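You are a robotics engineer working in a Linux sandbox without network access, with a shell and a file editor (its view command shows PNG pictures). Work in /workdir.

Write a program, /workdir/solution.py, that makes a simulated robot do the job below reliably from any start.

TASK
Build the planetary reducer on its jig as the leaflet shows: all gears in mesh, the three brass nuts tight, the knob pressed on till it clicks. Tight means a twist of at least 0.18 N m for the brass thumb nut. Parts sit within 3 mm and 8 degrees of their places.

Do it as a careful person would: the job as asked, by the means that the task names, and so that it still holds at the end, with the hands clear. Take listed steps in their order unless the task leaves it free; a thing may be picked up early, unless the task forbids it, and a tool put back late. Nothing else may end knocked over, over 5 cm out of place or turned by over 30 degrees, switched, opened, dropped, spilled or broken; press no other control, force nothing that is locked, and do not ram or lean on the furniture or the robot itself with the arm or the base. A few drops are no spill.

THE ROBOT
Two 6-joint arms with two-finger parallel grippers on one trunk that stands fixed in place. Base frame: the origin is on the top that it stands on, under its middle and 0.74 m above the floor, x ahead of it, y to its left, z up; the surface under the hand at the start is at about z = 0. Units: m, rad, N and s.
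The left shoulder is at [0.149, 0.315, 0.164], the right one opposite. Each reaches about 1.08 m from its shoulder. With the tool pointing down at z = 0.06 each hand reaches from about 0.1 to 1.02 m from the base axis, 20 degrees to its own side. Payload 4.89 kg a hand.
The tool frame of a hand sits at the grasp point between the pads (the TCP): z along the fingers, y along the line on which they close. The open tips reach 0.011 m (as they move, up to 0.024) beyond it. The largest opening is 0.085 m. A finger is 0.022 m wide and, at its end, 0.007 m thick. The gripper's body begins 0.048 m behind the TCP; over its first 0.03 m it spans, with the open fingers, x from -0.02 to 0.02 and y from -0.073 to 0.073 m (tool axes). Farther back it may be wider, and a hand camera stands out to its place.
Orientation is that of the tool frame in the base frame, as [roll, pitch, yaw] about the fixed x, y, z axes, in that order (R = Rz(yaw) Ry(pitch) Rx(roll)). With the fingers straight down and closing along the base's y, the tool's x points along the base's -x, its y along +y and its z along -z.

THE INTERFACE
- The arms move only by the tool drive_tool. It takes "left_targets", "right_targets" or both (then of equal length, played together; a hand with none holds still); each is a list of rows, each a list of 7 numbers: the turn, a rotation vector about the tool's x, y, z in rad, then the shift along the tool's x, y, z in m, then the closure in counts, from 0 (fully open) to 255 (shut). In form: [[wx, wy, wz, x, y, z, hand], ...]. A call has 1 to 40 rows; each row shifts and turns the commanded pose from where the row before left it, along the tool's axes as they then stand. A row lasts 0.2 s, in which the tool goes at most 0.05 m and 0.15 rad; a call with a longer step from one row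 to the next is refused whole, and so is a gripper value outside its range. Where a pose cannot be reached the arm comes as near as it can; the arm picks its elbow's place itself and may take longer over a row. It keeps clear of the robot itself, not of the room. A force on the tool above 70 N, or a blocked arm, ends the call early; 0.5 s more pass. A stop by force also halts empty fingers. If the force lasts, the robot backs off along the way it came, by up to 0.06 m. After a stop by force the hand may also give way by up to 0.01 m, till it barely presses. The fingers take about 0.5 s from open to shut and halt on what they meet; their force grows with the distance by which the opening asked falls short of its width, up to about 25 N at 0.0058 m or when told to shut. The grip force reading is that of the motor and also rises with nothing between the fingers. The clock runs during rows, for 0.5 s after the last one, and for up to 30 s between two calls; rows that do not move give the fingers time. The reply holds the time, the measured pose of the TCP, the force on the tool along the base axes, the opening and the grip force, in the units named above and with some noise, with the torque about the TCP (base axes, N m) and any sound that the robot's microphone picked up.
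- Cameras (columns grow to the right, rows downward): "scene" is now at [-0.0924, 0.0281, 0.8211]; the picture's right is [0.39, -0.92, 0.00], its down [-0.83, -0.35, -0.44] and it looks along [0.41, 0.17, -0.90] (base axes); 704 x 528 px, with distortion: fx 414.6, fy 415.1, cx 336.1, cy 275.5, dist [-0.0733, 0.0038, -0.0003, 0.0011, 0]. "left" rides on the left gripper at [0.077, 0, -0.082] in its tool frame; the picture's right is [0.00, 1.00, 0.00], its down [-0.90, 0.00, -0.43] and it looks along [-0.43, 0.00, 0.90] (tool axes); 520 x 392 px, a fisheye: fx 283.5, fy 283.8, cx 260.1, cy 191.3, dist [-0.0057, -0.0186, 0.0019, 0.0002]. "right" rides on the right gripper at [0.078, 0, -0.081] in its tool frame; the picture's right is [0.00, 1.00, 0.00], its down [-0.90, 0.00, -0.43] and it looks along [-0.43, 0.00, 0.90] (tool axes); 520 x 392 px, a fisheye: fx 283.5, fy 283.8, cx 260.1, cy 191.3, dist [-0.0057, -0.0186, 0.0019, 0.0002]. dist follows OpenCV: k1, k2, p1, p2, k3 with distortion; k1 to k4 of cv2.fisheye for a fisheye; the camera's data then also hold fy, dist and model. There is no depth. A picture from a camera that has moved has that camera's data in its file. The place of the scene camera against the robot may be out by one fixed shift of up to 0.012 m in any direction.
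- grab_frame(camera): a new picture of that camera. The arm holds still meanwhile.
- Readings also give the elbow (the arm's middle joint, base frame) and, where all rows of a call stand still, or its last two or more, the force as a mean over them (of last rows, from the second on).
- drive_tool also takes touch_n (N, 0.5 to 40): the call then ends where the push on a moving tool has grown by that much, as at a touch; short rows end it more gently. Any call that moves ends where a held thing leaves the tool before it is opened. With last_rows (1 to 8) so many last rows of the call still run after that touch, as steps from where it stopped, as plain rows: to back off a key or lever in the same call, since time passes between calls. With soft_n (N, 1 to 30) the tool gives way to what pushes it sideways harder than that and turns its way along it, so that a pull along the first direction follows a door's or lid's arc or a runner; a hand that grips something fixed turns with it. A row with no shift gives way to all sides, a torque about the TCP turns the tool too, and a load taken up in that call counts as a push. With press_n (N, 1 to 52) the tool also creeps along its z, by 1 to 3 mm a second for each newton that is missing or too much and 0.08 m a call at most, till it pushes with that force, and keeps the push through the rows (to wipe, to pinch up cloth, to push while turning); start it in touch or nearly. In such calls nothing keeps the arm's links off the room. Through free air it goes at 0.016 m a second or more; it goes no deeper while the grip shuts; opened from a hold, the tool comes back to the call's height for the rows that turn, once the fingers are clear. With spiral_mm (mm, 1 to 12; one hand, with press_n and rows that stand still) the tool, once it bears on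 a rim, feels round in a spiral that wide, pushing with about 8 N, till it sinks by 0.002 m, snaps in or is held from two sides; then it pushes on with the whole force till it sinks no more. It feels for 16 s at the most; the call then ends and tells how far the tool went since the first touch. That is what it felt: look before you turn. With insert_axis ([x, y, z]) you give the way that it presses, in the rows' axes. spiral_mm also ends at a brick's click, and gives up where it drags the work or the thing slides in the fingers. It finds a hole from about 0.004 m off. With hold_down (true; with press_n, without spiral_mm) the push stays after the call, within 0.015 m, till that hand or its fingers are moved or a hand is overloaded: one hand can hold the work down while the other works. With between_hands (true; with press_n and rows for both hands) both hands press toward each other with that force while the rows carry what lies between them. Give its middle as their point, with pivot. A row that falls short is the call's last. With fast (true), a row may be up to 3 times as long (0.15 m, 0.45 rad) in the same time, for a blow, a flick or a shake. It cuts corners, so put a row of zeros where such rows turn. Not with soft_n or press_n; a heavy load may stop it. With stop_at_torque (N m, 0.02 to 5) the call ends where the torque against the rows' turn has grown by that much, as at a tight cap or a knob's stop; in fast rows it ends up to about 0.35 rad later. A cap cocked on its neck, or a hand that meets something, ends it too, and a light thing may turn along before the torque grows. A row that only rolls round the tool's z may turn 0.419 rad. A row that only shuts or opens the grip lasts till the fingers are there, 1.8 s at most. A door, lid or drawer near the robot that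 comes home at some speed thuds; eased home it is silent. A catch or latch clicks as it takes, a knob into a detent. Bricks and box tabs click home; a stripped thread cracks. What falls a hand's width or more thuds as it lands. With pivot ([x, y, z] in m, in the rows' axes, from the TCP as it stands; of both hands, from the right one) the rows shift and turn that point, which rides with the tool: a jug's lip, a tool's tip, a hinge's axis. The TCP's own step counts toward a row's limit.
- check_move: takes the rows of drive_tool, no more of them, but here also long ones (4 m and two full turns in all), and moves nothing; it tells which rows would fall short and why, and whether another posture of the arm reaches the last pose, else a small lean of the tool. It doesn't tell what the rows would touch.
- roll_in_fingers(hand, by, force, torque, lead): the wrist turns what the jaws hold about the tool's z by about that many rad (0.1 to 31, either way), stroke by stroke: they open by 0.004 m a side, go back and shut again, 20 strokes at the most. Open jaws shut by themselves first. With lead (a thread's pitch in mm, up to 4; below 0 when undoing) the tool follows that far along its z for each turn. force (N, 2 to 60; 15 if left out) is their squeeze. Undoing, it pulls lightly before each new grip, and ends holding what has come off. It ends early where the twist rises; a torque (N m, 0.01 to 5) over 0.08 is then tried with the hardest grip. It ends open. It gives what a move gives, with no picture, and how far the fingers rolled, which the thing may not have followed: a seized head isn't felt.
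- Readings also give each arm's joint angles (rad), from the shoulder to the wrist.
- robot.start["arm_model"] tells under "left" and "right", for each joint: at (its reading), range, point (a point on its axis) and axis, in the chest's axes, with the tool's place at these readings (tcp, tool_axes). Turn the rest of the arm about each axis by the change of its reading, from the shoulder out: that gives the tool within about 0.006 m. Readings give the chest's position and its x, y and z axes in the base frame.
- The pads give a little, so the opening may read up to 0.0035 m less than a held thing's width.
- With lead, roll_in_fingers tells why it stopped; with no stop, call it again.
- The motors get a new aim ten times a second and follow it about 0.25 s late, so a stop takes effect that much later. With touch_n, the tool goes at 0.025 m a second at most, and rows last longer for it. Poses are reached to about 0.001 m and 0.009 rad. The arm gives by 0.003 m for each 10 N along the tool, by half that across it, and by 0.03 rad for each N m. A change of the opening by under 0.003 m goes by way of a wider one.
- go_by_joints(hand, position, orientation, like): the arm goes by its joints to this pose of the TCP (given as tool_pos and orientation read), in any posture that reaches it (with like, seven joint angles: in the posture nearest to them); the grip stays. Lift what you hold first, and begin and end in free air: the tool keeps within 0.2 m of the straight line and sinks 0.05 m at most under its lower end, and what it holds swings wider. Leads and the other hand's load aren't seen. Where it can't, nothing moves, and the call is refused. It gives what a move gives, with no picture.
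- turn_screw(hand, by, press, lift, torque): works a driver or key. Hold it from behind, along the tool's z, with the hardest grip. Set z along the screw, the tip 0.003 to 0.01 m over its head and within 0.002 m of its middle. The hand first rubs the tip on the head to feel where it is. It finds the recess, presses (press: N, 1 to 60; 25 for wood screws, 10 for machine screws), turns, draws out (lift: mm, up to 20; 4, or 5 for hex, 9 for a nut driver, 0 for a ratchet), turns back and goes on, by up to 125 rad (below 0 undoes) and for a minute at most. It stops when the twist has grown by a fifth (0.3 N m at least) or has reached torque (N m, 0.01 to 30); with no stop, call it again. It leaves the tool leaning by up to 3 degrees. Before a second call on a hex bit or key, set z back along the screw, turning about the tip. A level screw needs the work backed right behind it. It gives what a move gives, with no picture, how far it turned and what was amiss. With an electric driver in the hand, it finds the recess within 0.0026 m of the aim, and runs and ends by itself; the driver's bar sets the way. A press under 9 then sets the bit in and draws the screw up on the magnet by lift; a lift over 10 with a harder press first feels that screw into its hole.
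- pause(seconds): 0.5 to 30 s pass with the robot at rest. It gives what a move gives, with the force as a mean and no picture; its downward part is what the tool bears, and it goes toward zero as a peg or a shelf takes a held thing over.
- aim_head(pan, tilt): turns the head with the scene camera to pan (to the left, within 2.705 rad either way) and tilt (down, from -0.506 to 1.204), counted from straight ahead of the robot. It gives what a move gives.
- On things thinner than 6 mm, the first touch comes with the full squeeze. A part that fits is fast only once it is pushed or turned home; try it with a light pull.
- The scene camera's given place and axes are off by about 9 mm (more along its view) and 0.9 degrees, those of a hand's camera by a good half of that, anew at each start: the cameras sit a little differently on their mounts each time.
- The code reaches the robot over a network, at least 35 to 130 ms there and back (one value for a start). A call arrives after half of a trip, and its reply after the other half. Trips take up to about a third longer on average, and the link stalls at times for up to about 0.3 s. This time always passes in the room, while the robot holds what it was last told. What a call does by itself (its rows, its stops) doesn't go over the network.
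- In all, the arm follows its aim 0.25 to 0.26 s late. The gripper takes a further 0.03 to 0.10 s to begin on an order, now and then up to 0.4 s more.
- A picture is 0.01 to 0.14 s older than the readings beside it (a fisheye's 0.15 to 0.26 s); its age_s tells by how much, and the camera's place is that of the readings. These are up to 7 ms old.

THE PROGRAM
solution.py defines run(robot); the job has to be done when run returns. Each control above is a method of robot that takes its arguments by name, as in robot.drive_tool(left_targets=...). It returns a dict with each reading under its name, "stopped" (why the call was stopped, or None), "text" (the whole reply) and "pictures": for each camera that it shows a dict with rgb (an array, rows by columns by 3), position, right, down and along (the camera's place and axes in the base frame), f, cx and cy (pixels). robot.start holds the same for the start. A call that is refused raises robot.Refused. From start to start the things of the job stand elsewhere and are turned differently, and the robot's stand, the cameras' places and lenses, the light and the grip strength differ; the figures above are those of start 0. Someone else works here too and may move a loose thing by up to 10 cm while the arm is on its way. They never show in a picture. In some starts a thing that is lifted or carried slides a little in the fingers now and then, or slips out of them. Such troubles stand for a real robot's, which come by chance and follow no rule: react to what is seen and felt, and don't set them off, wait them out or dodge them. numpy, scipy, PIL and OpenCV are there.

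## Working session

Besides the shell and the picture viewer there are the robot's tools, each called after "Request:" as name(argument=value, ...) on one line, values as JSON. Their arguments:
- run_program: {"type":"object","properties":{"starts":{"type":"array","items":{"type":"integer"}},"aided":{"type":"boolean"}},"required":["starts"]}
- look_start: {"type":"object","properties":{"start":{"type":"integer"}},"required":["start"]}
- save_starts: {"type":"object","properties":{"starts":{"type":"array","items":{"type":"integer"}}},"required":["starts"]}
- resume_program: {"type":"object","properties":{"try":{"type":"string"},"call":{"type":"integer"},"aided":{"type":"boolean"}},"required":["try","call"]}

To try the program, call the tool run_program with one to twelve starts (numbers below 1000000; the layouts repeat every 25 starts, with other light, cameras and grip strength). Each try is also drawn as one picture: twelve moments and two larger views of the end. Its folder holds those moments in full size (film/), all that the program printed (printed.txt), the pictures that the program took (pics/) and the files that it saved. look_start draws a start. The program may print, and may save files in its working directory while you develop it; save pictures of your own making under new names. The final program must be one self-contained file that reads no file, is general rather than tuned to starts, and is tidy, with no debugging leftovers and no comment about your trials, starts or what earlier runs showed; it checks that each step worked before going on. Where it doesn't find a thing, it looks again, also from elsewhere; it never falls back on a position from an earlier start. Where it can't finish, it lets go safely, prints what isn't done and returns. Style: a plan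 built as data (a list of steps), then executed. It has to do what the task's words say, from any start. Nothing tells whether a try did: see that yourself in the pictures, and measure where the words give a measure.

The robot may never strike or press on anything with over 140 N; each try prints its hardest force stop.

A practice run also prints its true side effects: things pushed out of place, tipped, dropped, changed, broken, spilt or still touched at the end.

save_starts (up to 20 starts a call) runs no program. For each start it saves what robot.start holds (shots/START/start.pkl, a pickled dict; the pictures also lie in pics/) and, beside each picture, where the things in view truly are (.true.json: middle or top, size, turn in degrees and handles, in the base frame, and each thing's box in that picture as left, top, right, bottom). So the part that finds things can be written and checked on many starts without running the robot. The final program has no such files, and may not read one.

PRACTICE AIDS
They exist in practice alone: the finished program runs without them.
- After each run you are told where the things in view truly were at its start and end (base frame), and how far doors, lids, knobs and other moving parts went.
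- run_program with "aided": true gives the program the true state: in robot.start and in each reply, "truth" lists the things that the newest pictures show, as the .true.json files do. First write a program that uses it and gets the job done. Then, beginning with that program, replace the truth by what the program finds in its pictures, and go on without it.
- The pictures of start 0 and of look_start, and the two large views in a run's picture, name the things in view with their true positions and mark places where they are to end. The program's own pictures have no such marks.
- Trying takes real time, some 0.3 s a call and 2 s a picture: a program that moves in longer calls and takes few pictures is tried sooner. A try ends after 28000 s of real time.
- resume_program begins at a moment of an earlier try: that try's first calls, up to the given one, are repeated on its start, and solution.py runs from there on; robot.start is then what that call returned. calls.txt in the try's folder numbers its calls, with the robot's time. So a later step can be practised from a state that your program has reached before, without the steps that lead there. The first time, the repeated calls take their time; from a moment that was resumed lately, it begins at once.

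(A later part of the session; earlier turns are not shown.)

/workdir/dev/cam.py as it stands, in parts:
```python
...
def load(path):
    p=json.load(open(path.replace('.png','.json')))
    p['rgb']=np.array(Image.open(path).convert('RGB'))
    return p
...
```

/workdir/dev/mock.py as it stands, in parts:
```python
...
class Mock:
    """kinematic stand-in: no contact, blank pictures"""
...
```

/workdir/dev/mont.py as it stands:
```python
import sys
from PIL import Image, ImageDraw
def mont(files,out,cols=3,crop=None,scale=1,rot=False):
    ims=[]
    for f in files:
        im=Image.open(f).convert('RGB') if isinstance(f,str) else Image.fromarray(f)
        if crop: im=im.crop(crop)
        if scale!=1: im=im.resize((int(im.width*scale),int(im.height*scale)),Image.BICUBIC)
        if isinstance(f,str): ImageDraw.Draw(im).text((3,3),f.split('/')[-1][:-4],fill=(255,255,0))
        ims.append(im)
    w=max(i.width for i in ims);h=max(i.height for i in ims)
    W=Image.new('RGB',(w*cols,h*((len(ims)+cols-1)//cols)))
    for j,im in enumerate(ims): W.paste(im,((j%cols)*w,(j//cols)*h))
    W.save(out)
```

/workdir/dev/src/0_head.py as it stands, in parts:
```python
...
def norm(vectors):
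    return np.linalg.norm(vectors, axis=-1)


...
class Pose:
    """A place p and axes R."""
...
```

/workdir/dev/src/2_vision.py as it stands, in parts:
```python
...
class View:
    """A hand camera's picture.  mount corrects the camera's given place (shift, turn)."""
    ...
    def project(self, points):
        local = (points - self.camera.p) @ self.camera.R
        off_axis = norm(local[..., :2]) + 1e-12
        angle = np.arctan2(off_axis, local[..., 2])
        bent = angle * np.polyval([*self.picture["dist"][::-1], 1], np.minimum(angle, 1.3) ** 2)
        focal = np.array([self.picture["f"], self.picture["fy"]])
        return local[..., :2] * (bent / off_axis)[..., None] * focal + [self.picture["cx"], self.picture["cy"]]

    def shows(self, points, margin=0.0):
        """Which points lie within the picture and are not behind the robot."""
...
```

Request:
run_program(starts=[0,1,2,3,4,5,6,7,8,9,10,11])

```text
start 0: the program ran to its end; ended at 45 s after 23 calls; force stops 0; side effects: none; picture: runs/008_start0/film.png
truly, at the start (base frame, m): bearing housing middle [0.434, 0.38, 0.009], turned -76.0 degrees; ball bearing middle [0.188, 0.396, 0.007], turned 28.0 degrees; output carrier middle [0.298, 0.29, 0.019], turned -25.0 degrees; middle carrier middle [0.163, -0.136, 0.015], turned -59.0 degrees; sun gear middle [0.282, 0.078, 0.017], turned -20.0 degrees; reducer cover middle [0.518, -0.158, 0.004], turned 139.0 degrees; ring gear middle [0.446, 0.564, 0.01], turned 44.0 degrees; planet gear middle [0.333, -0.105, 0.006], turned 145.0 degrees; planet gear middle [0.103, 0.082, 0.006], turned -35.0 degrees; planet gear middle [0.147, 0.211, 0.006], turned 115.0 degrees; ring gear middle [0.206, 0.562, 0.01], turned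 -107.0 degrees; planet gear middle [0.199, 0.33, 0.006], turned 167.0 degrees; planet gear middle [0.402, 0.246, 0.006], turned 135.0 degrees; planet gear middle [0.395, 0.049, 0.006], turned -8.0 degrees; input knob middle [0.134, 0.142, 0.009], turned 52.0 degrees; brass thumb nut middle [0.431, 0.115, 0.008], turned 163.0 degrees
truly, at the end (base frame, m): bearing housing middle [0.434, 0.38, 0.009], turned -76.0 degrees; ball bearing middle [0.188, 0.396, 0.007], turned 28.0 degrees; output carrier middle [0.298, 0.29, 0.019], turned -25.0 degrees; middle carrier middle [0.163, -0.136, 0.015], turned -59.0 degrees; sun gear middle [0.282, 0.078, 0.017], turned -20.0 degrees; reducer cover middle [0.518, -0.158, 0.004], turned 139.0 degrees; ring gear middle [0.446, 0.564, 0.01], turned 44.0 degrees; planet gear middle [0.333, -0.105, 0.006], turned 145.0 degrees; planet gear middle [0.103, 0.082, 0.006], turned -35.0 degrees; planet gear middle [0.147, 0.211, 0.006], turned 115.0 degrees; ring gear middle [0.206, 0.562, 0.01], turned -107.0 degrees; planet gear middle [0.199, 0.33, 0.006], turned 167.0 degrees; planet gear middle [0.402, 0.246, 0.006], turned 135.0 degrees; planet gear middle [0.395, 0.049, 0.006], turned -8.0 degrees; input knob middle [0.134, 0.142, 0.009], turned 52.0 degrees; brass thumb nut middle [0.431, 0.115, 0.008], turned 163.0 degrees

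start 1: the program ran to its end; ended at 46 s after 23 calls; force stops 0; side effects: none; picture: runs/008_start1/film.png
truly, at the start (base frame, m): bearing housing middle [0.424, 0.307, 0.009], turned -81.0 degrees; ball bearing middle [0.389, 0.161, 0.007], turned -144.0 degrees; output carrier middle [0.206, 0.241, 0.019], turned -43.0 degrees; middle carrier middle [0.438, 0.084, 0.015], turned -178.0 degrees; sun gear middle [0.292, -0.086, 0.017], turned 36.0 degrees; reducer cover middle [0.509, -0.142, 0.004], turned 160.0 degrees; ring gear middle [0.444, 0.536, 0.01], turned 179.0 degrees; planet gear middle [0.307, 0.017, 0.006], turned -82.0 degrees; planet gear middle [0.278, 0.093, 0.006], turned -170.0 degrees; planet gear middle [0.101, -0.119, 0.006], turned -68.0 degrees; ring gear middle [0.253, 0.564, 0.01], turned -22.0 degrees; planet gear middle [0.127, 0.08, 0.006], turned 169.0 degrees; planet gear middle [0.328, 0.095, 0.006], turned 41.0 degrees; planet gear middle [0.199, 0.014, 0.006], turned 127.0 degrees; input knob middle [0.191, 0.103, 0.009], turned -40.0 degrees; brass thumb nut middle [0.331, 0.275, 0.008], turned -139.0 degrees
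truly, at the end (base frame, m): bearing housing middle [0.424, 0.307, 0.009], turned -81.0 degrees; ball bearing middle [0.389, 0.161, 0.007], turned -144.0 degrees; output carrier middle [0.206, 0.241, 0.019], turned -43.0 degrees; middle carrier middle [0.438, 0.084, 0.015], turned -178.0 degrees; sun gear middle [0.292, -0.086, 0.017], turned 36.0 degrees; reducer cover middle [0.509, -0.142, 0.004], turned 160.0 degrees; ring gear middle [0.444, 0.536, 0.01], turned 179.0 degrees; planet gear middle [0.307, 0.017, 0.006], turned -82.0 degrees; planet gear middle [0.278, 0.093, 0.006], turned -170.0 degrees; planet gear middle [0.101, -0.119, 0.006], turned -68.0 degrees; ring gear middle [0.253, 0.564, 0.01], turned -22.0 degrees; planet gear middle [0.127, 0.08, 0.006], turned 169.0 degrees; planet gear middle [0.328, 0.095, 0.006], turned 41.0 degrees; planet gear middle [0.199, 0.014, 0.006], turned 127.0 degrees; input knob middle [0.191, 0.103, 0.009], turned -40.0 degrees; brass thumb nut middle [0.331, 0.275, 0.008], turned -139.0 degrees

start 2: the program ran to its end; ended at 46 s after 23 calls; force stops 0; side effects: none; picture: runs/008_start2/film.png
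truly, at the start (base frame, m): bearing housing middle [0.434, 0.154, 0.009], turned -99.0 degrees; ball bearing middle [0.31, -0.096, 0.007], turned -154.0 degrees; output carrier middle [0.156, 0.307, 0.019], turned 70.0 degrees; middle carrier middle [0.174, 0.057, 0.015], turned -33.0 degrees; sun gear middle [0.262, -0.029, 0.017], turned -62.0 degrees; reducer cover middle [0.508, -0.255, 0.004], turned 109.0 degrees; ring gear middle [0.472, 0.458, 0.01], turned -36.0 degrees; planet gear middle [0.154, 0.156, 0.006], turned 135.0 degrees; planet gear middle [0.326, -0.256, 0.006], turned -141.0 degrees; planet gear middle [0.119, -0.16, 0.006], turned -11.0 degrees; ring gear middle [0.202, 0.443, 0.01], turned 40.0 degrees; planet gear middle [0.437, 0.039, 0.006], turned -138.0 degrees; planet gear middle [0.203, -0.148, 0.006], turned -63.0 degrees; planet gear middle [0.155, -0.035, 0.006], turned 36.0 degrees; input knob middle [0.071, -0.06, 0.009], turned 91.0 degrees; brass thumb nut middle [0.39, -0.086, 0.008], turned 22.0 degrees
truly, at the end (base frame, m): bearing housing middle [0.434, 0.154, 0.009], turned -99.0 degrees; ball bearing middle [0.31, -0.096, 0.007], turned -154.0 degrees; output carrier middle [0.156, 0.307, 0.019], turned 70.0 degrees; middle carrier middle [0.174, 0.057, 0.015], turned -33.0 degrees; sun gear middle [0.262, -0.029, 0.017], turned -62.0 degrees; reducer cover middle [0.508, -0.255, 0.004], turned 109.0 degrees; ring gear middle [0.472, 0.458, 0.01], turned -36.0 degrees; planet gear middle [0.154, 0.156, 0.006], turned 135.0 degrees; planet gear middle [0.326, -0.256, 0.006], turned -141.0 degrees; planet gear middle [0.119, -0.16, 0.006], turned -11.0 degrees; ring gear middle [0.202, 0.443, 0.01], turned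 40.0 degrees; planet gear middle [0.437, 0.039, 0.006], turned -138.0 degrees; planet gear middle [0.203, -0.148, 0.006], turned -63.0 degrees; planet gear middle [0.155, -0.035, 0.006], turned 36.0 degrees; input knob middle [0.071, -0.06, 0.009], turned 91.0 degrees; brass thumb nut middle [0.39, -0.086, 0.008], turned 22.0 degrees

start 3: the program ran to its end; ended at 46 s after 23 calls; force stops 0; side effects: none; picture: runs/008_start3/film.png
truly, at the start (base frame, m): bearing housing middle [0.422, 0.492, 0.009], turned -86.0 degrees; ball bearing middle [0.157, 0.21, 0.007], turned -35.0 degrees; output carrier middle [0.297, 0.701, 0.019], turned -171.0 degrees; middle carrier middle [0.026, 0.204, 0.015], turned 121.0 degrees; sun gear middle [0.313, 0.412, 0.017], turned 31.0 degrees; reducer cover middle [0.517, -0.017, 0.004], turned 73.0 degrees; ring gear middle [0.462, 0.663, 0.01], turned -159.0 degrees; planet gear middle [0.188, 0.039, 0.006], turned -145.0 degrees; planet gear middle [0.182, 0.409, 0.006], turned 125.0 degrees; planet gear middle [0.369, 0.038, 0.006], turned -17.0 degrees; ring gear middle [0.162, 0.57, 0.01], turned 111.0 degrees; planet gear middle [0.358, 0.233, 0.006], turned -172.0 degrees; planet gear middle [0.428, 0.273, 0.006], turned -137.0 degrees; planet gear middle [0.467, 0.16, 0.006], turned -44.0 degrees; input knob middle [0.267, 0.229, 0.009], turned 13.0 degrees; brass thumb nut middle [0.438, 0.353, 0.008], turned 43.0 degrees
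truly, at the end (base frame, m): bearing housing middle [0.422, 0.492, 0.009], turned -86.0 degrees; ball bearing middle [0.157, 0.21, 0.007], turned -35.0 degrees; output carrier middle [0.297, 0.701, 0.019], turned -171.0 degrees; middle carrier middle [0.026, 0.204, 0.015], turned 121.0 degrees; sun gear middle [0.313, 0.412, 0.017], turned 31.0 degrees; reducer cover middle [0.517, -0.017, 0.004], turned 73.0 degrees; ring gear middle [0.462, 0.663, 0.01], turned -159.0 degrees; planet gear middle [0.188, 0.039, 0.006], turned -145.0 degrees; planet gear middle [0.182, 0.409, 0.006], turned 125.0 degrees; planet gear middle [0.369, 0.038, 0.006], turned -17.0 degrees; ring gear middle [0.162, 0.57, 0.01], turned 111.0 degrees; planet gear middle [0.358, 0.233, 0.006], turned -172.0 degrees; planet gear middle [0.428, 0.273, 0.006], turned -137.0 degrees; planet gear middle [0.467, 0.16, 0.006], turned -44.0 degrees; input knob middle [0.267, 0.229, 0.009], turned 13.0 degrees; brass thumb nut middle [0.438, 0.353, 0.008], turned 43.0 degrees

start 4: the program ran to its end; ended at 47 s after 23 calls; force stops 0; side effects: none; picture: runs/008_start4/film.png
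truly, at the start (base frame, m): bearing housing middle [0.42, 0.343, 0.009], turned -88.0 degrees; ball bearing middle [0.201, 0.177, 0.007], turned 90.0 degrees; output carrier middle [0.275, 0.263, 0.019], turned 132.0 degrees; middle carrier middle [0.33, 0.066, 0.015], turned 54.0 degrees; sun gear middle [0.237, -0.19, 0.017], turned 86.0 degrees; reducer cover middle [0.461, -0.154, 0.004], turned -3.0 degrees; ring gear middle [0.457, 0.521, 0.01], turned -64.0 degrees; planet gear middle [0.441, 0.058, 0.006], turned -50.0 degrees; planet gear middle [0.434, 0.196, 0.006], turned 109.0 degrees; planet gear middle [0.104, -0.015, 0.006], turned 1.0 degrees; ring gear middle [0.257, 0.581, 0.01], turned 166.0 degrees; planet gear middle [0.173, -0.012, 0.006], turned -112.0 degrees; planet gear middle [0.334, -0.044, 0.006], turned 83.0 degrees; planet gear middle [0.223, -0.048, 0.006], turned 74.0 degrees; input knob middle [0.363, -0.144, 0.009], turned -97.0 degrees; brass thumb nut middle [0.129, 0.139, 0.008], turned 24.0 degrees
truly, at the end (base frame, m): bearing housing middle [0.42, 0.343, 0.009], turned -88.0 degrees; ball bearing middle [0.201, 0.177, 0.007], turned 90.0 degrees; output carrier middle [0.275, 0.263, 0.019], turned 132.0 degrees; middle carrier middle [0.33, 0.066, 0.015], turned 54.0 degrees; sun gear middle [0.237, -0.19, 0.017], turned 86.0 degrees; reducer cover middle [0.461, -0.154, 0.004], turned -3.0 degrees; ring gear middle [0.457, 0.521, 0.01], turned -64.0 degrees; planet gear middle [0.441, 0.058, 0.006], turned -50.0 degrees; planet gear middle [0.434, 0.196, 0.006], turned 109.0 degrees; planet gear middle [0.104, -0.015, 0.006], turned 1.0 degrees; ring gear middle [0.257, 0.581, 0.01], turned 166.0 degrees; planet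 gear middle [0.173, -0.012, 0.006], turned -112.0 degrees; planet gear middle [0.334, -0.044, 0.006], turned 83.0 degrees; planet gear middle [0.223, -0.048, 0.006], turned 74.0 degrees; input knob middle [0.363, -0.144, 0.009], turned -97.0 degrees; brass thumb nut middle [0.129, 0.139, 0.008], turned 24.0 degrees

start 5: the program ran to its end; ended at 48 s after 23 calls; force stops 0; side effects: none; picture: runs/008_start5/film.png
truly, at the start (base frame, m): bearing housing middle [0.412, 0.452, 0.009], turned 65.0 degrees; ball bearing middle [0.17, 0.478, 0.007], turned 87.0 degrees; output carrier middle [0.189, 0.541, 0.019], turned -179.0 degrees; middle carrier middle [0.16, 0.205, 0.015], turned 69.0 degrees; sun gear middle [0.405, 0.271, 0.017], turned -35.0 degrees; reducer cover middle [0.188, 0.005, 0.004], turned 112.0 degrees; ring gear middle [0.392, 0.749, 0.01], turned -33.0 degrees; planet gear middle [0.246, 0.109, 0.006], turned 92.0 degrees; planet gear middle [0.37, -0.006, 0.006], turned 85.0 degrees; planet gear middle [0.44, 0.069, 0.006], turned -129.0 degrees; ring gear middle [0.071, 0.688, 0.01], turned 5.0 degrees; planet gear middle [0.22, 0.281, 0.006], turned -11.0 degrees; planet gear middle [0.21, 0.398, 0.006], turned -11.0 degrees; planet gear middle [0.332, 0.165, 0.006], turned 12.0 degrees; input knob middle [0.334, 0.276, 0.009], turned 116.0 degrees; brass thumb nut middle [0.089, 0.301, 0.008], turned 162.0 degrees
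truly, at the end (base frame, m): bearing housing middle [0.412, 0.452, 0.009], turned 65.0 degrees; ball bearing middle [0.17, 0.478, 0.007], turned 87.0 degrees; output carrier middle [0.189, 0.541, 0.019], turned -179.0 degrees; middle carrier middle [0.16, 0.205, 0.015], turned 69.0 degrees; sun gear middle [0.405, 0.271, 0.017], turned -35.0 degrees; reducer cover middle [0.188, 0.005, 0.004], turned 112.0 degrees; ring gear middle [0.392, 0.749, 0.01], turned -33.0 degrees; planet gear middle [0.246, 0.109, 0.006], turned 92.0 degrees; planet gear middle [0.37, -0.006, 0.006], turned 85.0 degrees; planet gear middle [0.44, 0.069, 0.006], turned -129.0 degrees; ring gear middle [0.071, 0.688, 0.01], turned 5.0 degrees; planet gear middle [0.22, 0.281, 0.006], turned -11.0 degrees; planet gear middle [0.21, 0.398, 0.006], turned -11.0 degrees; planet gear middle [0.332, 0.165, 0.006], turned 12.0 degrees; input knob middle [0.334, 0.276, 0.009], turned 116.0 degrees; brass thumb nut middle [0.089, 0.301, 0.008], turned 162.0 degrees

start 6: the program ran to its end; ended at 46 s after 23 calls; force stops 0; side effects: none; picture: runs/008_start6/film.png
truly, at the start (base frame, m): bearing housing middle [0.391, 0.449, 0.009], turned -88.0 degrees; ball bearing middle [0.306, 0.181, 0.007], turned -169.0 degrees; output carrier middle [0.342, 0.673, 0.019], turned 16.0 degrees; middle carrier middle [0.396, 0.213, 0.015], turned -54.0 degrees; sun gear middle [0.283, -0.021, 0.017], turned -93.0 degrees; reducer cover middle [0.453, -0.01, 0.004], turned -98.0 degrees; ring gear middle [0.468, 0.596, 0.01], turned -69.0 degrees; planet gear middle [0.285, 0.052, 0.006], turned 138.0 degrees; planet gear middle [0.27, -0.088, 0.006], turned 125.0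 degrees; planet gear middle [0.181, 0.23, 0.006], turned -129.0 degrees; ring gear middle [0.072, 0.581, 0.01], turned 29.0 degrees; planet gear middle [0.188, 0.38, 0.006], turned 156.0 degrees; planet gear middle [0.131, 0.278, 0.006], turned -172.0 degrees; planet gear middle [0.235, 0.186, 0.006], turned -11.0 degrees; input knob middle [0.344, 0.096, 0.009], turned -8.0 degrees; brass thumb nut middle [0.197, 0.289, 0.008], turned 159.0 degrees
truly, at the end (base frame, m): bearing housing middle [0.391, 0.449, 0.009], turned -88.0 degrees; ball bearing middle [0.306, 0.181, 0.007], turned -169.0 degrees; output carrier middle [0.342, 0.673, 0.019], turned 16.0 degrees; middle carrier middle [0.396, 0.213, 0.015], turned -54.0 degrees; sun gear middle [0.283, -0.021, 0.017], turned -93.0 degrees; reducer cover middle [0.453, -0.01, 0.004], turned -98.0 degrees; ring gear middle [0.468, 0.596, 0.01], turned -69.0 degrees; planet gear middle [0.285, 0.052, 0.006], turned 138.0 degrees; planet gear middle [0.27, -0.088, 0.006], turned 125.0 degrees; planet gear middle [0.181, 0.23, 0.006], turned -129.0 degrees; ring gear middle [0.072, 0.581, 0.01], turned 29.0 degrees; planet gear middle [0.188, 0.38, 0.006], turned 156.0 degrees; planet gear middle [0.131, 0.278, 0.006], turned -172.0 degrees; planet gear middle [0.235, 0.186, 0.006], turned -11.0 degrees; input knob middle [0.344, 0.096, 0.009], turned -8.0 degrees; brass thumb nut middle [0.197, 0.289, 0.008], turned 159.0 degrees

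start 7: the program ran to its end; ended at 45 s after 23 calls; force stops 0; side effects: none; picture: runs/008_start7/film.png
truly, at the start (base frame, m): bearing housing middle [0.419, 0.248, 0.009], turned 155.0 degrees; ball bearing middle [0.188, 0.145, 0.007], turned -128.0 degrees; output carrier middle [0.109, 0.036, 0.019], turned 161.0 degrees; middle carrier middle [0.358, -0.304, 0.015], turned -1.0 degrees; sun gear middle [0.435, 0.088, 0.017], turned -108.0 degrees; reducer cover middle [0.422, -0.183, 0.004], turned 135.0 degrees; ring gear middle [0.533, 0.439, 0.01], turned -83.0 degrees; planet gear middle [0.388, 0.007, 0.006], turned -36.0 degrees; planet gear middle [0.313, -0.17, 0.006], turned -161.0 degrees; planet gear middle [0.457, 0.008, 0.006], turned 124.0 degrees; ring gear middle [0.282, 0.417, 0.01], turned -108.0 degrees; planet gear middle [0.255, -0.168, 0.006], turned 66.0 degrees; planet gear middle [0.428, -0.293, 0.006], turned 10.0 degrees; planet gear middle [0.246, -0.271, 0.006], turned -4.0 degrees; input knob middle [0.182, -0.062, 0.009], turned -138.0 degrees; brass thumb nut middle [0.297, 0.177, 0.008], turned -95.0 degrees
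truly, at the end (base frame, m): bearing housing middle [0.419, 0.248, 0.009], turned 155.0 degrees; ball bearing middle [0.188, 0.145, 0.007], turned -128.0 degrees; output carrier middle [0.109, 0.036, 0.019], turned 161.0 degrees; middle carrier middle [0.358, -0.304, 0.015], turned -1.0 degrees; sun gear middle [0.435, 0.088, 0.017], turned -108.0 degrees; reducer cover middle [0.422, -0.183, 0.004], turned 135.0 degrees; ring gear middle [0.533, 0.439, 0.01], turned -83.0 degrees; planet gear middle [0.388, 0.007, 0.006], turned -36.0 degrees; planet gear middle [0.313, -0.17, 0.006], turned -161.0 degrees; planet gear middle [0.457, 0.008, 0.006], turned 124.0 degrees; ring gear middle [0.282, 0.417, 0.01], turned -108.0 degrees; planet gear middle [0.255, -0.168, 0.006], turned 66.0 degrees; planet gear middle [0.428, -0.293, 0.006], turned 10.0 degrees; planet gear middle [0.246, -0.271, 0.006], turned -4.0 degrees; input knob middle [0.182, -0.062, 0.009], turned -138.0 degrees; brass thumb nut middle [0.297, 0.177, 0.008], turned -95.0 degrees

start 8: the program ran to its end; ended at 46 s after 23 calls; force stops 0; side effects: none; picture: runs/008_start8/film.png
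truly, at the start (base frame, m): bearing housing middle [0.41, 0.377, 0.009], turned -93.0 degrees; ball bearing middle [0.405, 0.527, 0.007], turned -57.0 degrees; output carrier middle [0.132, 0.288, 0.019], turned -47.0 degrees; middle carrier middle [0.443, 0.116, 0.015], turned 52.0 degrees; sun gear middle [0.13, 0.049, 0.017], turned 43.0 degrees; reducer cover middle [0.445, -0.03, 0.004], turned -95.0 degrees; ring gear middle [0.471, 0.657, 0.01], turned 127.0 degrees; planet gear middle [0.242, 0.167, 0.006], turned -159.0 degrees; planet gear middle [0.235, 0.111, 0.006], turned 6.0 degrees; planet gear middle [0.422, -0.126, 0.006], turned -172.0 degrees; ring gear middle [0.16, 0.726, 0.01], turned 62.0 degrees; planet gear middle [0.21, -0.097, 0.006], turned -152.0 degrees; planet gear middle [0.224, 0.064, 0.006], turned -113.0 degrees; planet gear middle [0.125, 0.19, 0.006], turned -134.0 degrees; input knob middle [0.299, -0.005, 0.009], turned 34.0 degrees; brass thumb nut middle [0.132, 0.506, 0.008], turned 63.0 degrees
truly, at the end (base frame, m): bearing housing middle [0.41, 0.377, 0.009], turned -93.0 degrees; ball bearing middle [0.405, 0.527, 0.007], turned -57.0 degrees; output carrier middle [0.132, 0.288, 0.019], turned -47.0 degrees; middle carrier middle [0.443, 0.116, 0.015], turned 52.0 degrees; sun gear middle [0.13, 0.049, 0.017], turned 43.0 degrees; reducer cover middle [0.445, -0.03, 0.004], turned -95.0 degrees; ring gear middle [0.471, 0.657, 0.01], turned 127.0 degrees; planet gear middle [0.242, 0.167, 0.006], turned -159.0 degrees; planet gear middle [0.235, 0.111, 0.006], turned 6.0 degrees; planet gear middle [0.422, -0.126, 0.006], turned -172.0 degrees; ring gear middle [0.16, 0.726, 0.01], turned 62.0 degrees;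 planet gear middle [0.21, -0.097, 0.006], turned -152.0 degrees; planet gear middle [0.224, 0.064, 0.006], turned -113.0 degrees; planet gear middle [0.125, 0.19, 0.006], turned -134.0 degrees; input knob middle [0.299, -0.005, 0.009], turned 34.0 degrees; brass thumb nut middle [0.132, 0.506, 0.008], turned 63.0 degrees

start 9: the program ran to its end; ended at 47 s after 23 calls; force stops 0; side effects: none; picture: runs/008_start9/film.png
truly, at the start (base frame, m): bearing housing middle [0.432, 0.376, 0.009], turned -88.0 degrees; ball bearing middle [0.253, 0.014, 0.007], turned -46.0 degrees; output carrier middle [0.243, 0.365, 0.018], turned 75.0 degrees; middle carrier middle [0.334, 0.037, 0.015], turned -156.0 degrees; sun gear middle [0.263, 0.069, 0.017], turned -15.0 degrees; reducer cover middle [0.551, -0.135, 0.004], turned 135.0 degrees; ring gear middle [0.49, 0.571, 0.01], turned -29.0 degrees; planet gear middle [0.198, 0.188, 0.006], turned 17.0 degrees; planet gear middle [0.187, -0.011, 0.006], turned 77.0 degrees; planet gear middle [0.079, 0.022, 0.006], turned 90.0 degrees; ring gear middle [0.225, 0.505, 0.01], turned 49.0 degrees; planet gear middle [0.254, -0.206, 0.006], turned 1.0 degrees; planet gear middle [0.337, -0.085, 0.006], turned -138.0 degrees; planet gear middle [0.405, 0.027, 0.006], turned 14.0 degrees; input knob middle [0.224, 0.273, 0.009], turned 175.0 degrees; brass thumb nut middle [0.414, 0.156, 0.008], turned -9.0 degrees
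truly, at the end (base frame, m): bearing housing middle [0.432, 0.376, 0.009], turned -88.0 degrees; ball bearing middle [0.253, 0.014, 0.007], turned -46.0 degrees; output carrier middle [0.243, 0.365, 0.018], turned 75.0 degrees; middle carrier middle [0.334, 0.037, 0.015], turned -156.0 degrees; sun gear middle [0.263, 0.069, 0.017], turned -15.0 degrees; reducer cover middle [0.551, -0.135, 0.004], turned 135.0 degrees; ring gear middle [0.49, 0.571, 0.01], turned -29.0 degrees; planet gear middle [0.198, 0.188, 0.006], turned 17.0 degrees; planet gear middle [0.187, -0.011, 0.006], turned 77.0 degrees; planet gear middle [0.079, 0.022, 0.006], turned 90.0 degrees; ring gear middle [0.225, 0.505, 0.01], turned 49.0 degrees; planet gear middle [0.254, -0.206, 0.006], turned 1.0 degrees; planet gear middle [0.337, -0.085, 0.006], turned -138.0 degrees; planet gear middle [0.405, 0.027, 0.006], turned 14.0 degrees; input knob middle [0.224, 0.273, 0.009], turned 175.0 degrees; brass thumb nut middle [0.414, 0.156, 0.008], turned -9.0 degrees

start 10: the program ran to its end; ended at 47 s after 23 calls; force stops 0; side effects: none; picture: runs/008_start10/film.png
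truly, at the start (base frame, m): bearing housing middle [0.423, 0.466, 0.009], turned -119.0 degrees; ball bearing middle [0.312, 0.153, 0.007], turned -169.0 degrees; output carrier middle [0.172, 0.513, 0.018], turned -102.0 degrees; middle carrier middle [0.307, 0.013, 0.015], turned 150.0 degrees; sun gear middle [0.182, 0.162, 0.017], turned 169.0 degrees; reducer cover middle [0.232, -0.12, 0.004], turned 1.0 degrees; ring gear middle [0.473, 0.608, 0.01], turned 180.0 degrees; planet gear middle [0.438, 0.01, 0.006], turned 7.0 degrees; planet gear middle [0.2, 0.291, 0.006], turned 80.0 degrees; planet gear middle [0.414, 0.15, 0.006], turned -70.0 degrees; ring gear middle [0.168, 0.681, 0.01], turned 165.0 degrees; planet gear middle [0.173, 0.241, 0.006], turned 56.0 degrees; planet gear middle [0.396, 0.2, 0.006], turned -153.0 degrees; planet gear middle [0.248, 0.181, 0.006], turned 2.0 degrees; input knob middle [0.391, 0.349, 0.009], turned -44.0 degrees; brass thumb nut middle [0.441, 0.283, 0.008], turned 167.0 degrees
truly, at the end (base frame, m): bearing housing middle [0.423, 0.466, 0.009], turned -119.0 degrees; ball bearing middle [0.312, 0.153, 0.007], turned -169.0 degrees; output carrier middle [0.172, 0.513, 0.018], turned -102.0 degrees; middle carrier middle [0.307, 0.013, 0.015], turned 150.0 degrees; sun gear middle [0.182, 0.162, 0.017], turned 169.0 degrees; reducer cover middle [0.232, -0.12, 0.004], turned 1.0 degrees; ring gear middle [0.473, 0.608, 0.01], turned 180.0 degrees; planet gear middle [0.438, 0.01, 0.006], turned 7.0 degrees; planet gear middle [0.2, 0.291, 0.006], turned 80.0 degrees; planet gear middle [0.414, 0.15, 0.006], turned -70.0 degrees; ring gear middle [0.168, 0.681, 0.01], turned 165.0 degrees; planet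 gear middle [0.173, 0.241, 0.006], turned 56.0 degrees; planet gear middle [0.396, 0.2, 0.006], turned -153.0 degrees; planet gear middle [0.248, 0.181, 0.006], turned 2.0 degrees; input knob middle [0.391, 0.349, 0.009], turned -44.0 degrees; brass thumb nut middle [0.441, 0.283, 0.008], turned 167.0 degrees

start 11: the program ran to its end; ended at 46 s after 23 calls; force stops 0; side effects: none; picture: runs/008_start11/film.png
truly, at the start (base frame, m): bearing housing middle [0.397, 0.448, 0.009], turned -90.0 degrees; ball bearing middle [0.406, 0.289, 0.007], turned -113.0 degrees; output carrier middle [0.221, 0.365, 0.019], turned -12.0 degrees; middle carrier middle [0.154, 0.159, 0.015], turned 148.0 degrees; sun gear middle [0.557, 0.004, 0.017], turned -122.0 degrees; reducer cover middle [0.375, -0.016, 0.004], turned 122.0 degrees; ring gear middle [0.539, 0.59, 0.01], turned 15.0 degrees; planet gear middle [0.247, 0.152, 0.006], turned -78.0 degrees; planet gear middle [0.436, 0.199, 0.006], turned 130.0 degrees; planet gear middle [0.122, -0.004, 0.006], turned -69.0 degrees; ring gear middle [0.127, 0.568, 0.01], turned 43.0 degrees; planet gear middle [0.462, 0.331, 0.006], turned 5.0 degrees; planet gear middle [0.381, -0.121, 0.006], turned -7.0 degrees; planet gear middle [0.321, 0.141, 0.006], turned -19.0 degrees; input knob middle [0.415, 0.356, 0.009], turned -8.0 degrees; brass thumb nut middle [0.134, 0.303, 0.008], turned -65.0 degrees
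truly, at the end (base frame, m): bearing housing middle [0.397, 0.448, 0.009], turned -90.0 degrees; ball bearing middle [0.406, 0.289, 0.007], turned -113.0 degrees; output carrier middle [0.221, 0.365, 0.019], turned -12.0 degrees; middle carrier middle [0.154, 0.159, 0.015], turned 148.0 degrees; sun gear middle [0.557, 0.004, 0.017], turned -122.0 degrees; reducer cover middle [0.375, -0.016, 0.004], turned 122.0 degrees; ring gear middle [0.539, 0.59, 0.01], turned 15.0 degrees; planet gear middle [0.247, 0.152, 0.006], turned -78.0 degrees; planet gear middle [0.436, 0.199, 0.006], turned 130.0 degrees; planet gear middle [0.122, -0.004, 0.006], turned -69.0 degrees; ring gear middle [0.127, 0.568, 0.01], turned 43.0 degrees; planet gear middle [0.462, 0.331, 0.006], turned 5.0 degrees; planet gear middle [0.381, -0.121, 0.006], turned -7.0 degrees; planet gear middle [0.321, 0.141, 0.006], turned -19.0 degrees; input knob middle [0.415, 0.356, 0.009], turned -8.0 degrees; brass thumb nut middle [0.134, 0.303, 0.008], turned -65.0 degrees
```

```bash
cd /workdir && ls runs/008_start0 runs/008_start0/pics | head -40
cat >> dev/lib.py <<'EOF'

def loadviews(path,mounts=None):
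    out=[]
    for tag,hand,pic,p,R,balls in pickle.load(open(path,'rb')):
        v=View(pic,(mounts or {}).get(hand,np.zeros(6)),Pose(p,R),balls); v.tag,v.hand=tag,hand; out.append(v)
    return out
def save(name,ims,cols):
    ims=list(ims); h=max(i.shape[0] for i in ims); w=max(i.shape[1] for i in ims); rows=-(-len(ims)//cols)
    out=np.zeros((rows*h,cols*w,3),np.uint8)
    for k,i in enumerate(ims):
        if i.ndim==2: i=np.dstack([i]*3)
        out[k//cols*h:k//cols*h+i.shape[0],k%cols*w:k%cols*w+i.shape[1]]=i
    Image.fromarray(out).save(f'/workdir/v/{name}.png')
def gam(a,g=0.6): return (255*(np.clip(a,0,255)/255)**g).astype(np.uint8)
EOF
cd dev && python3 - <<'EOF'
from lib import *
vs=loadviews('/workdir/runs/008_start5/views.pkl')
save('a',[gam(v.rgb,0.75) for v in vs[2:11]],3)
EOF
```

```text
runs/008_start0:
calls.txt
film
film.png
pics
printed.txt
solution.py
views.pkl

runs/008_start0/pics:
000_left.json
000_left.png
000_right.json
000_right.png
000_scene.json
000_scene.png
001_left.json
001_left.png
002_right.json
002_right.png
004_left.json
004_left.png
007_left.json
007_left.png
009_left.json
009_left.png
012_right.json
012_right.png
014_right.json
014_right.png
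017_right.json
017_right.png
021_right.json
021_right.png
023_right.json
023_right.png
026_right.json
026_right.png
029_right.json
029_right.png
```

View /workdir/v/a.png

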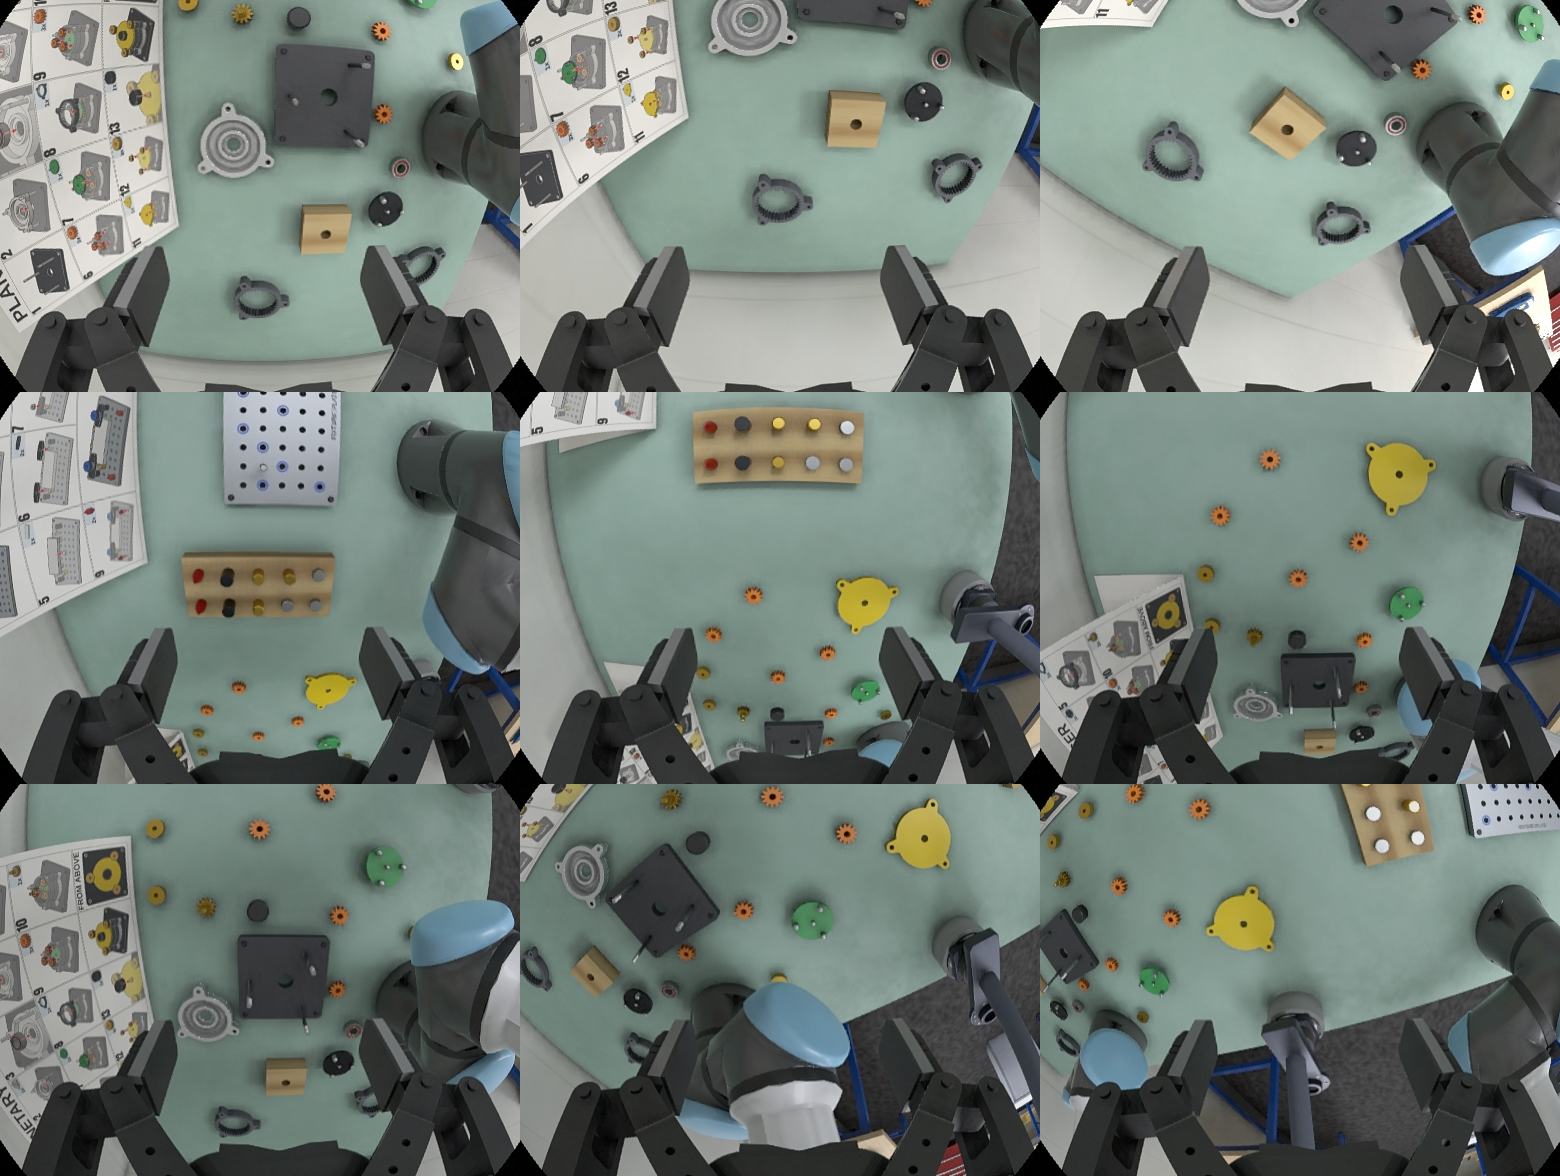

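```bash
cd /workdir/dev && python3 - <<'EOF'
from lib import *
ims=[]
for k in range(12):
    vs=loadviews(f'/workdir/runs/008_start{k}/views.pkl')
    ims.append(vs[7 if k in(2,7,1,4) else 8].picture['rgb'][:300])
save('a',ims,3)
EOF
```

```text
(no output)
```

View /workdir/v/a.png

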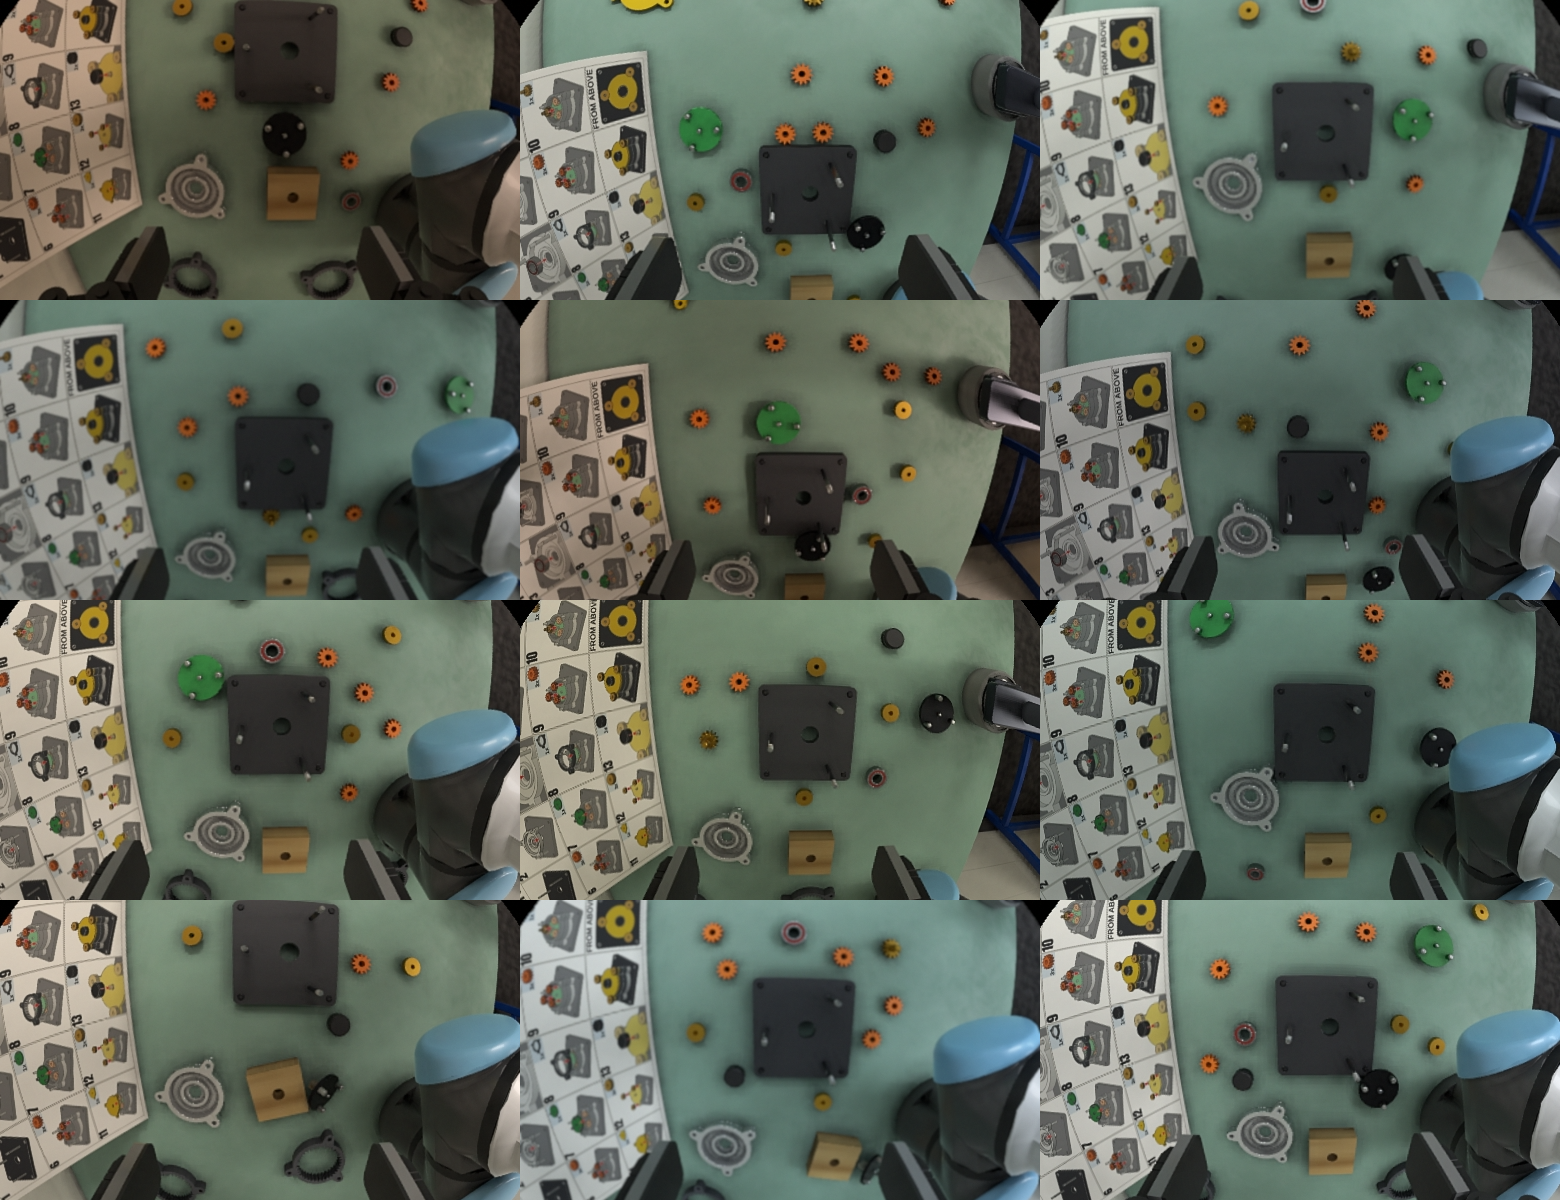

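```bash
cd /workdir/dev && cat >> lib.py <<'EOF'
def crop(v,P,half=0.06,size=300,g=0.55):
    c=v.project(np.array([P]))[0]; h=half/norm(np.array(P)-v.camera.p)*v.picture['f']; k=size/2/h
    return cv2.warpAffine(gam(v.rgb,g),np.array([[k,0,size/2-k*c[0]],[0,k,size/2-k*c[1]]]),(size,size),flags=cv2.INTER_CUBIC)
EOF
python3 - <<'EOF'
from lib import *
ims=[]
for k,P in ((9,(0.243,0.365,0.018)),(10,(0.172,0.513,0.018))):
    vs=loadviews(f'/workdir/runs/008_start{k}/views.pkl')
    vs=[v for v in vs if v.shows(np.array([P]))[0]]
    vs.sort(key=lambda v:norm(v.camera.p-P))
    ims+=[crop(v,P,0.08) for v in (vs*4)[:4]]
    print([np.round(v.camera.p,2) for v in vs[:4]])
save('a',ims,4)
EOF
```

```text
[array([0.4 , 0.43, 0.36]), array([0.38, 0.34, 0.38]), array([0.33, 0.19, 0.38]), array([0.33, 0.15, 0.36])]
[array([0.38, 0.4 , 0.36]), array([0.39, 0.43, 0.36]), array([0.38, 0.34, 0.38]), array([0.33, 0.19, 0.38])]
```

View /workdir/v/a.png

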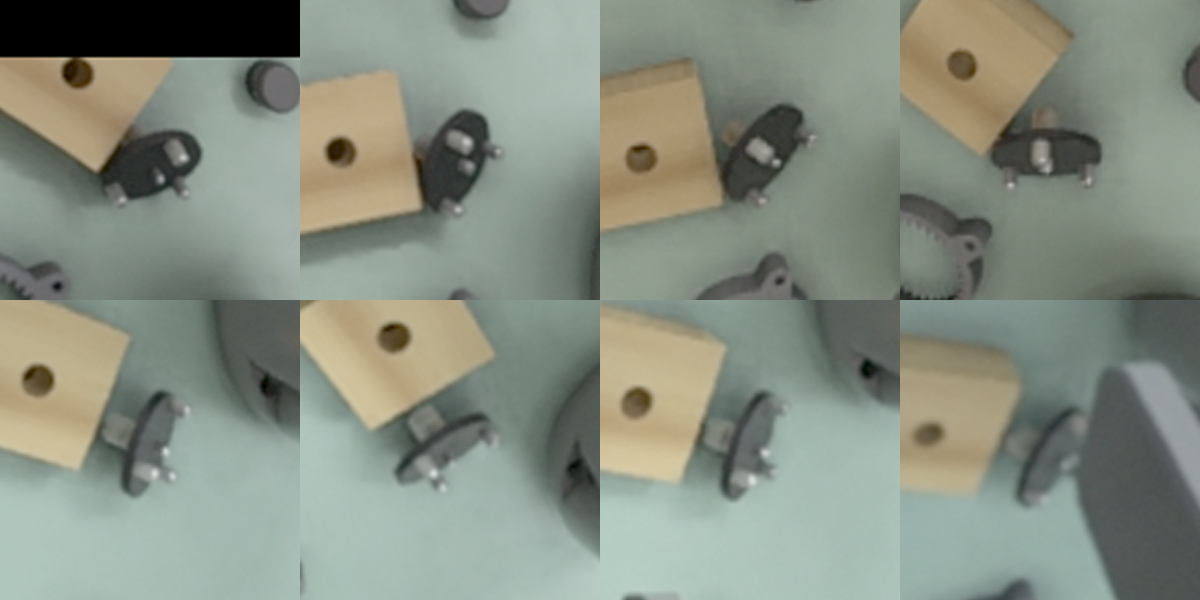

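```bash
cd /workdir/dev && python3 - <<'EOF'
from lib import *
for k in range(12):
    vs=loadviews(f'/workdir/runs/008_start{k}/views.pkl'); out=[]
    for v in vs[2:]:
        im=cv2.GaussianBlur(v.rgb,(0,0),1.5)[:230]+1
        a,b=np.log(im[...,0]/im[...,1]).ravel(),np.log(im[...,2]/im[...,1]).ravel()
        ok=(a+b<-0.2)&(im[...,1].ravel()>25)
        H,xe,ye=np.histogram2d(a[ok],b[ok],bins=100,range=[[-1,0.5],[-1,0.5]]); H=cv2.GaussianBlur(H,(0,0),1); i,j=np.unravel_index(H.argmax(),H.shape)
        m=np.hypot(a-xe[i]-.0075,b-ye[j]-.0075)<0.06
        out.append('%.2f %.2f %3d'%(np.median(a[m]),np.median(b[m]),np.median(im[...,1].ravel()[m])))
    print(k,' | '.join(out[i] for i in (0,2,3,5,6,8,9)))
EOF
```

```text
0 -0.14 -0.21  82 | -0.14 -0.20 112 | -0.06 -0.24 124 | -0.05 -0.24 118 | -0.04 -0.25  95 | -0.05 -0.24 109 | -0.05 -0.24 114
1 -0.22 -0.15 105 | -0.23 -0.15 108 | -0.19 -0.11 156 | -0.20 -0.13 133 | -0.21 -0.13 109 | -0.20 -0.12 135 | -0.20 -0.12 131
2 -0.21 -0.13 130 | -0.21 -0.13 137 | -0.22 -0.10 166 | -0.23 -0.11 130 | -0.23 -0.11 123 | -0.22 -0.10 149 | -0.22 -0.11 126
3 -0.19 -0.15 115 | -0.20 -0.15 124 | -0.21 -0.10 130 | -0.21 -0.11 126 | -0.21 -0.11 109 | -0.21 -0.11 134 | -0.21 -0.11 130
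4 -0.14 -0.19  93 | -0.14 -0.18 113 | -0.09 -0.21  93 | -0.09 -0.20 106 | -0.08 -0.20 109 | -0.09 -0.19 116 | -0.09 -0.20 115
5 -0.19 -0.10 128 | -0.19 -0.10 160 | -0.20 -0.07 124 | -0.21 -0.08 122 | -0.22 -0.08 109 | -0.21 -0.08 126 | -0.21 -0.08 120
6 -0.16 -0.17 138 | -0.15 -0.16 159 | -0.13 -0.15 155 | -0.14 -0.15 153 | -0.14 -0.16 127 | -0.13 -0.15 152 | -0.14 -0.15 152
7 -0.20 -0.19 103 | -0.20 -0.19 108 | -0.18 -0.20 139 | -0.17 -0.20 122 | -0.17 -0.20 111 | -0.17 -0.19 141 | -0.17 -0.20 109
8 -0.25 -0.12 131 | -0.25 -0.12 140 | -0.25 -0.10 140 | -0.26 -0.11 122 | -0.25 -0.11 109 | -0.25 -0.11 119 | -0.25 -0.11 123
9 -0.17 -0.11 120 | -0.18 -0.11 121 | -0.14 -0.15 161 | -0.15 -0.16 134 | -0.15 -0.17 115 | -0.14 -0.16 148 | -0.14 -0.16 147
10 -0.23 -0.10 147 | -0.23 -0.09 154 | -0.23 -0.05 163 | -0.24 -0.06 152 | -0.24 -0.06 133 | -0.24 -0.06 145 | -0.24 -0.06 150
11 -0.18 -0.13 133 | -0.19 -0.13 151 | -0.20 -0.09 156 | -0.20 -0.09 172 | -0.21 -0.10 135 | -0.20 -0.09 143 | -0.20 -0.10 140
```

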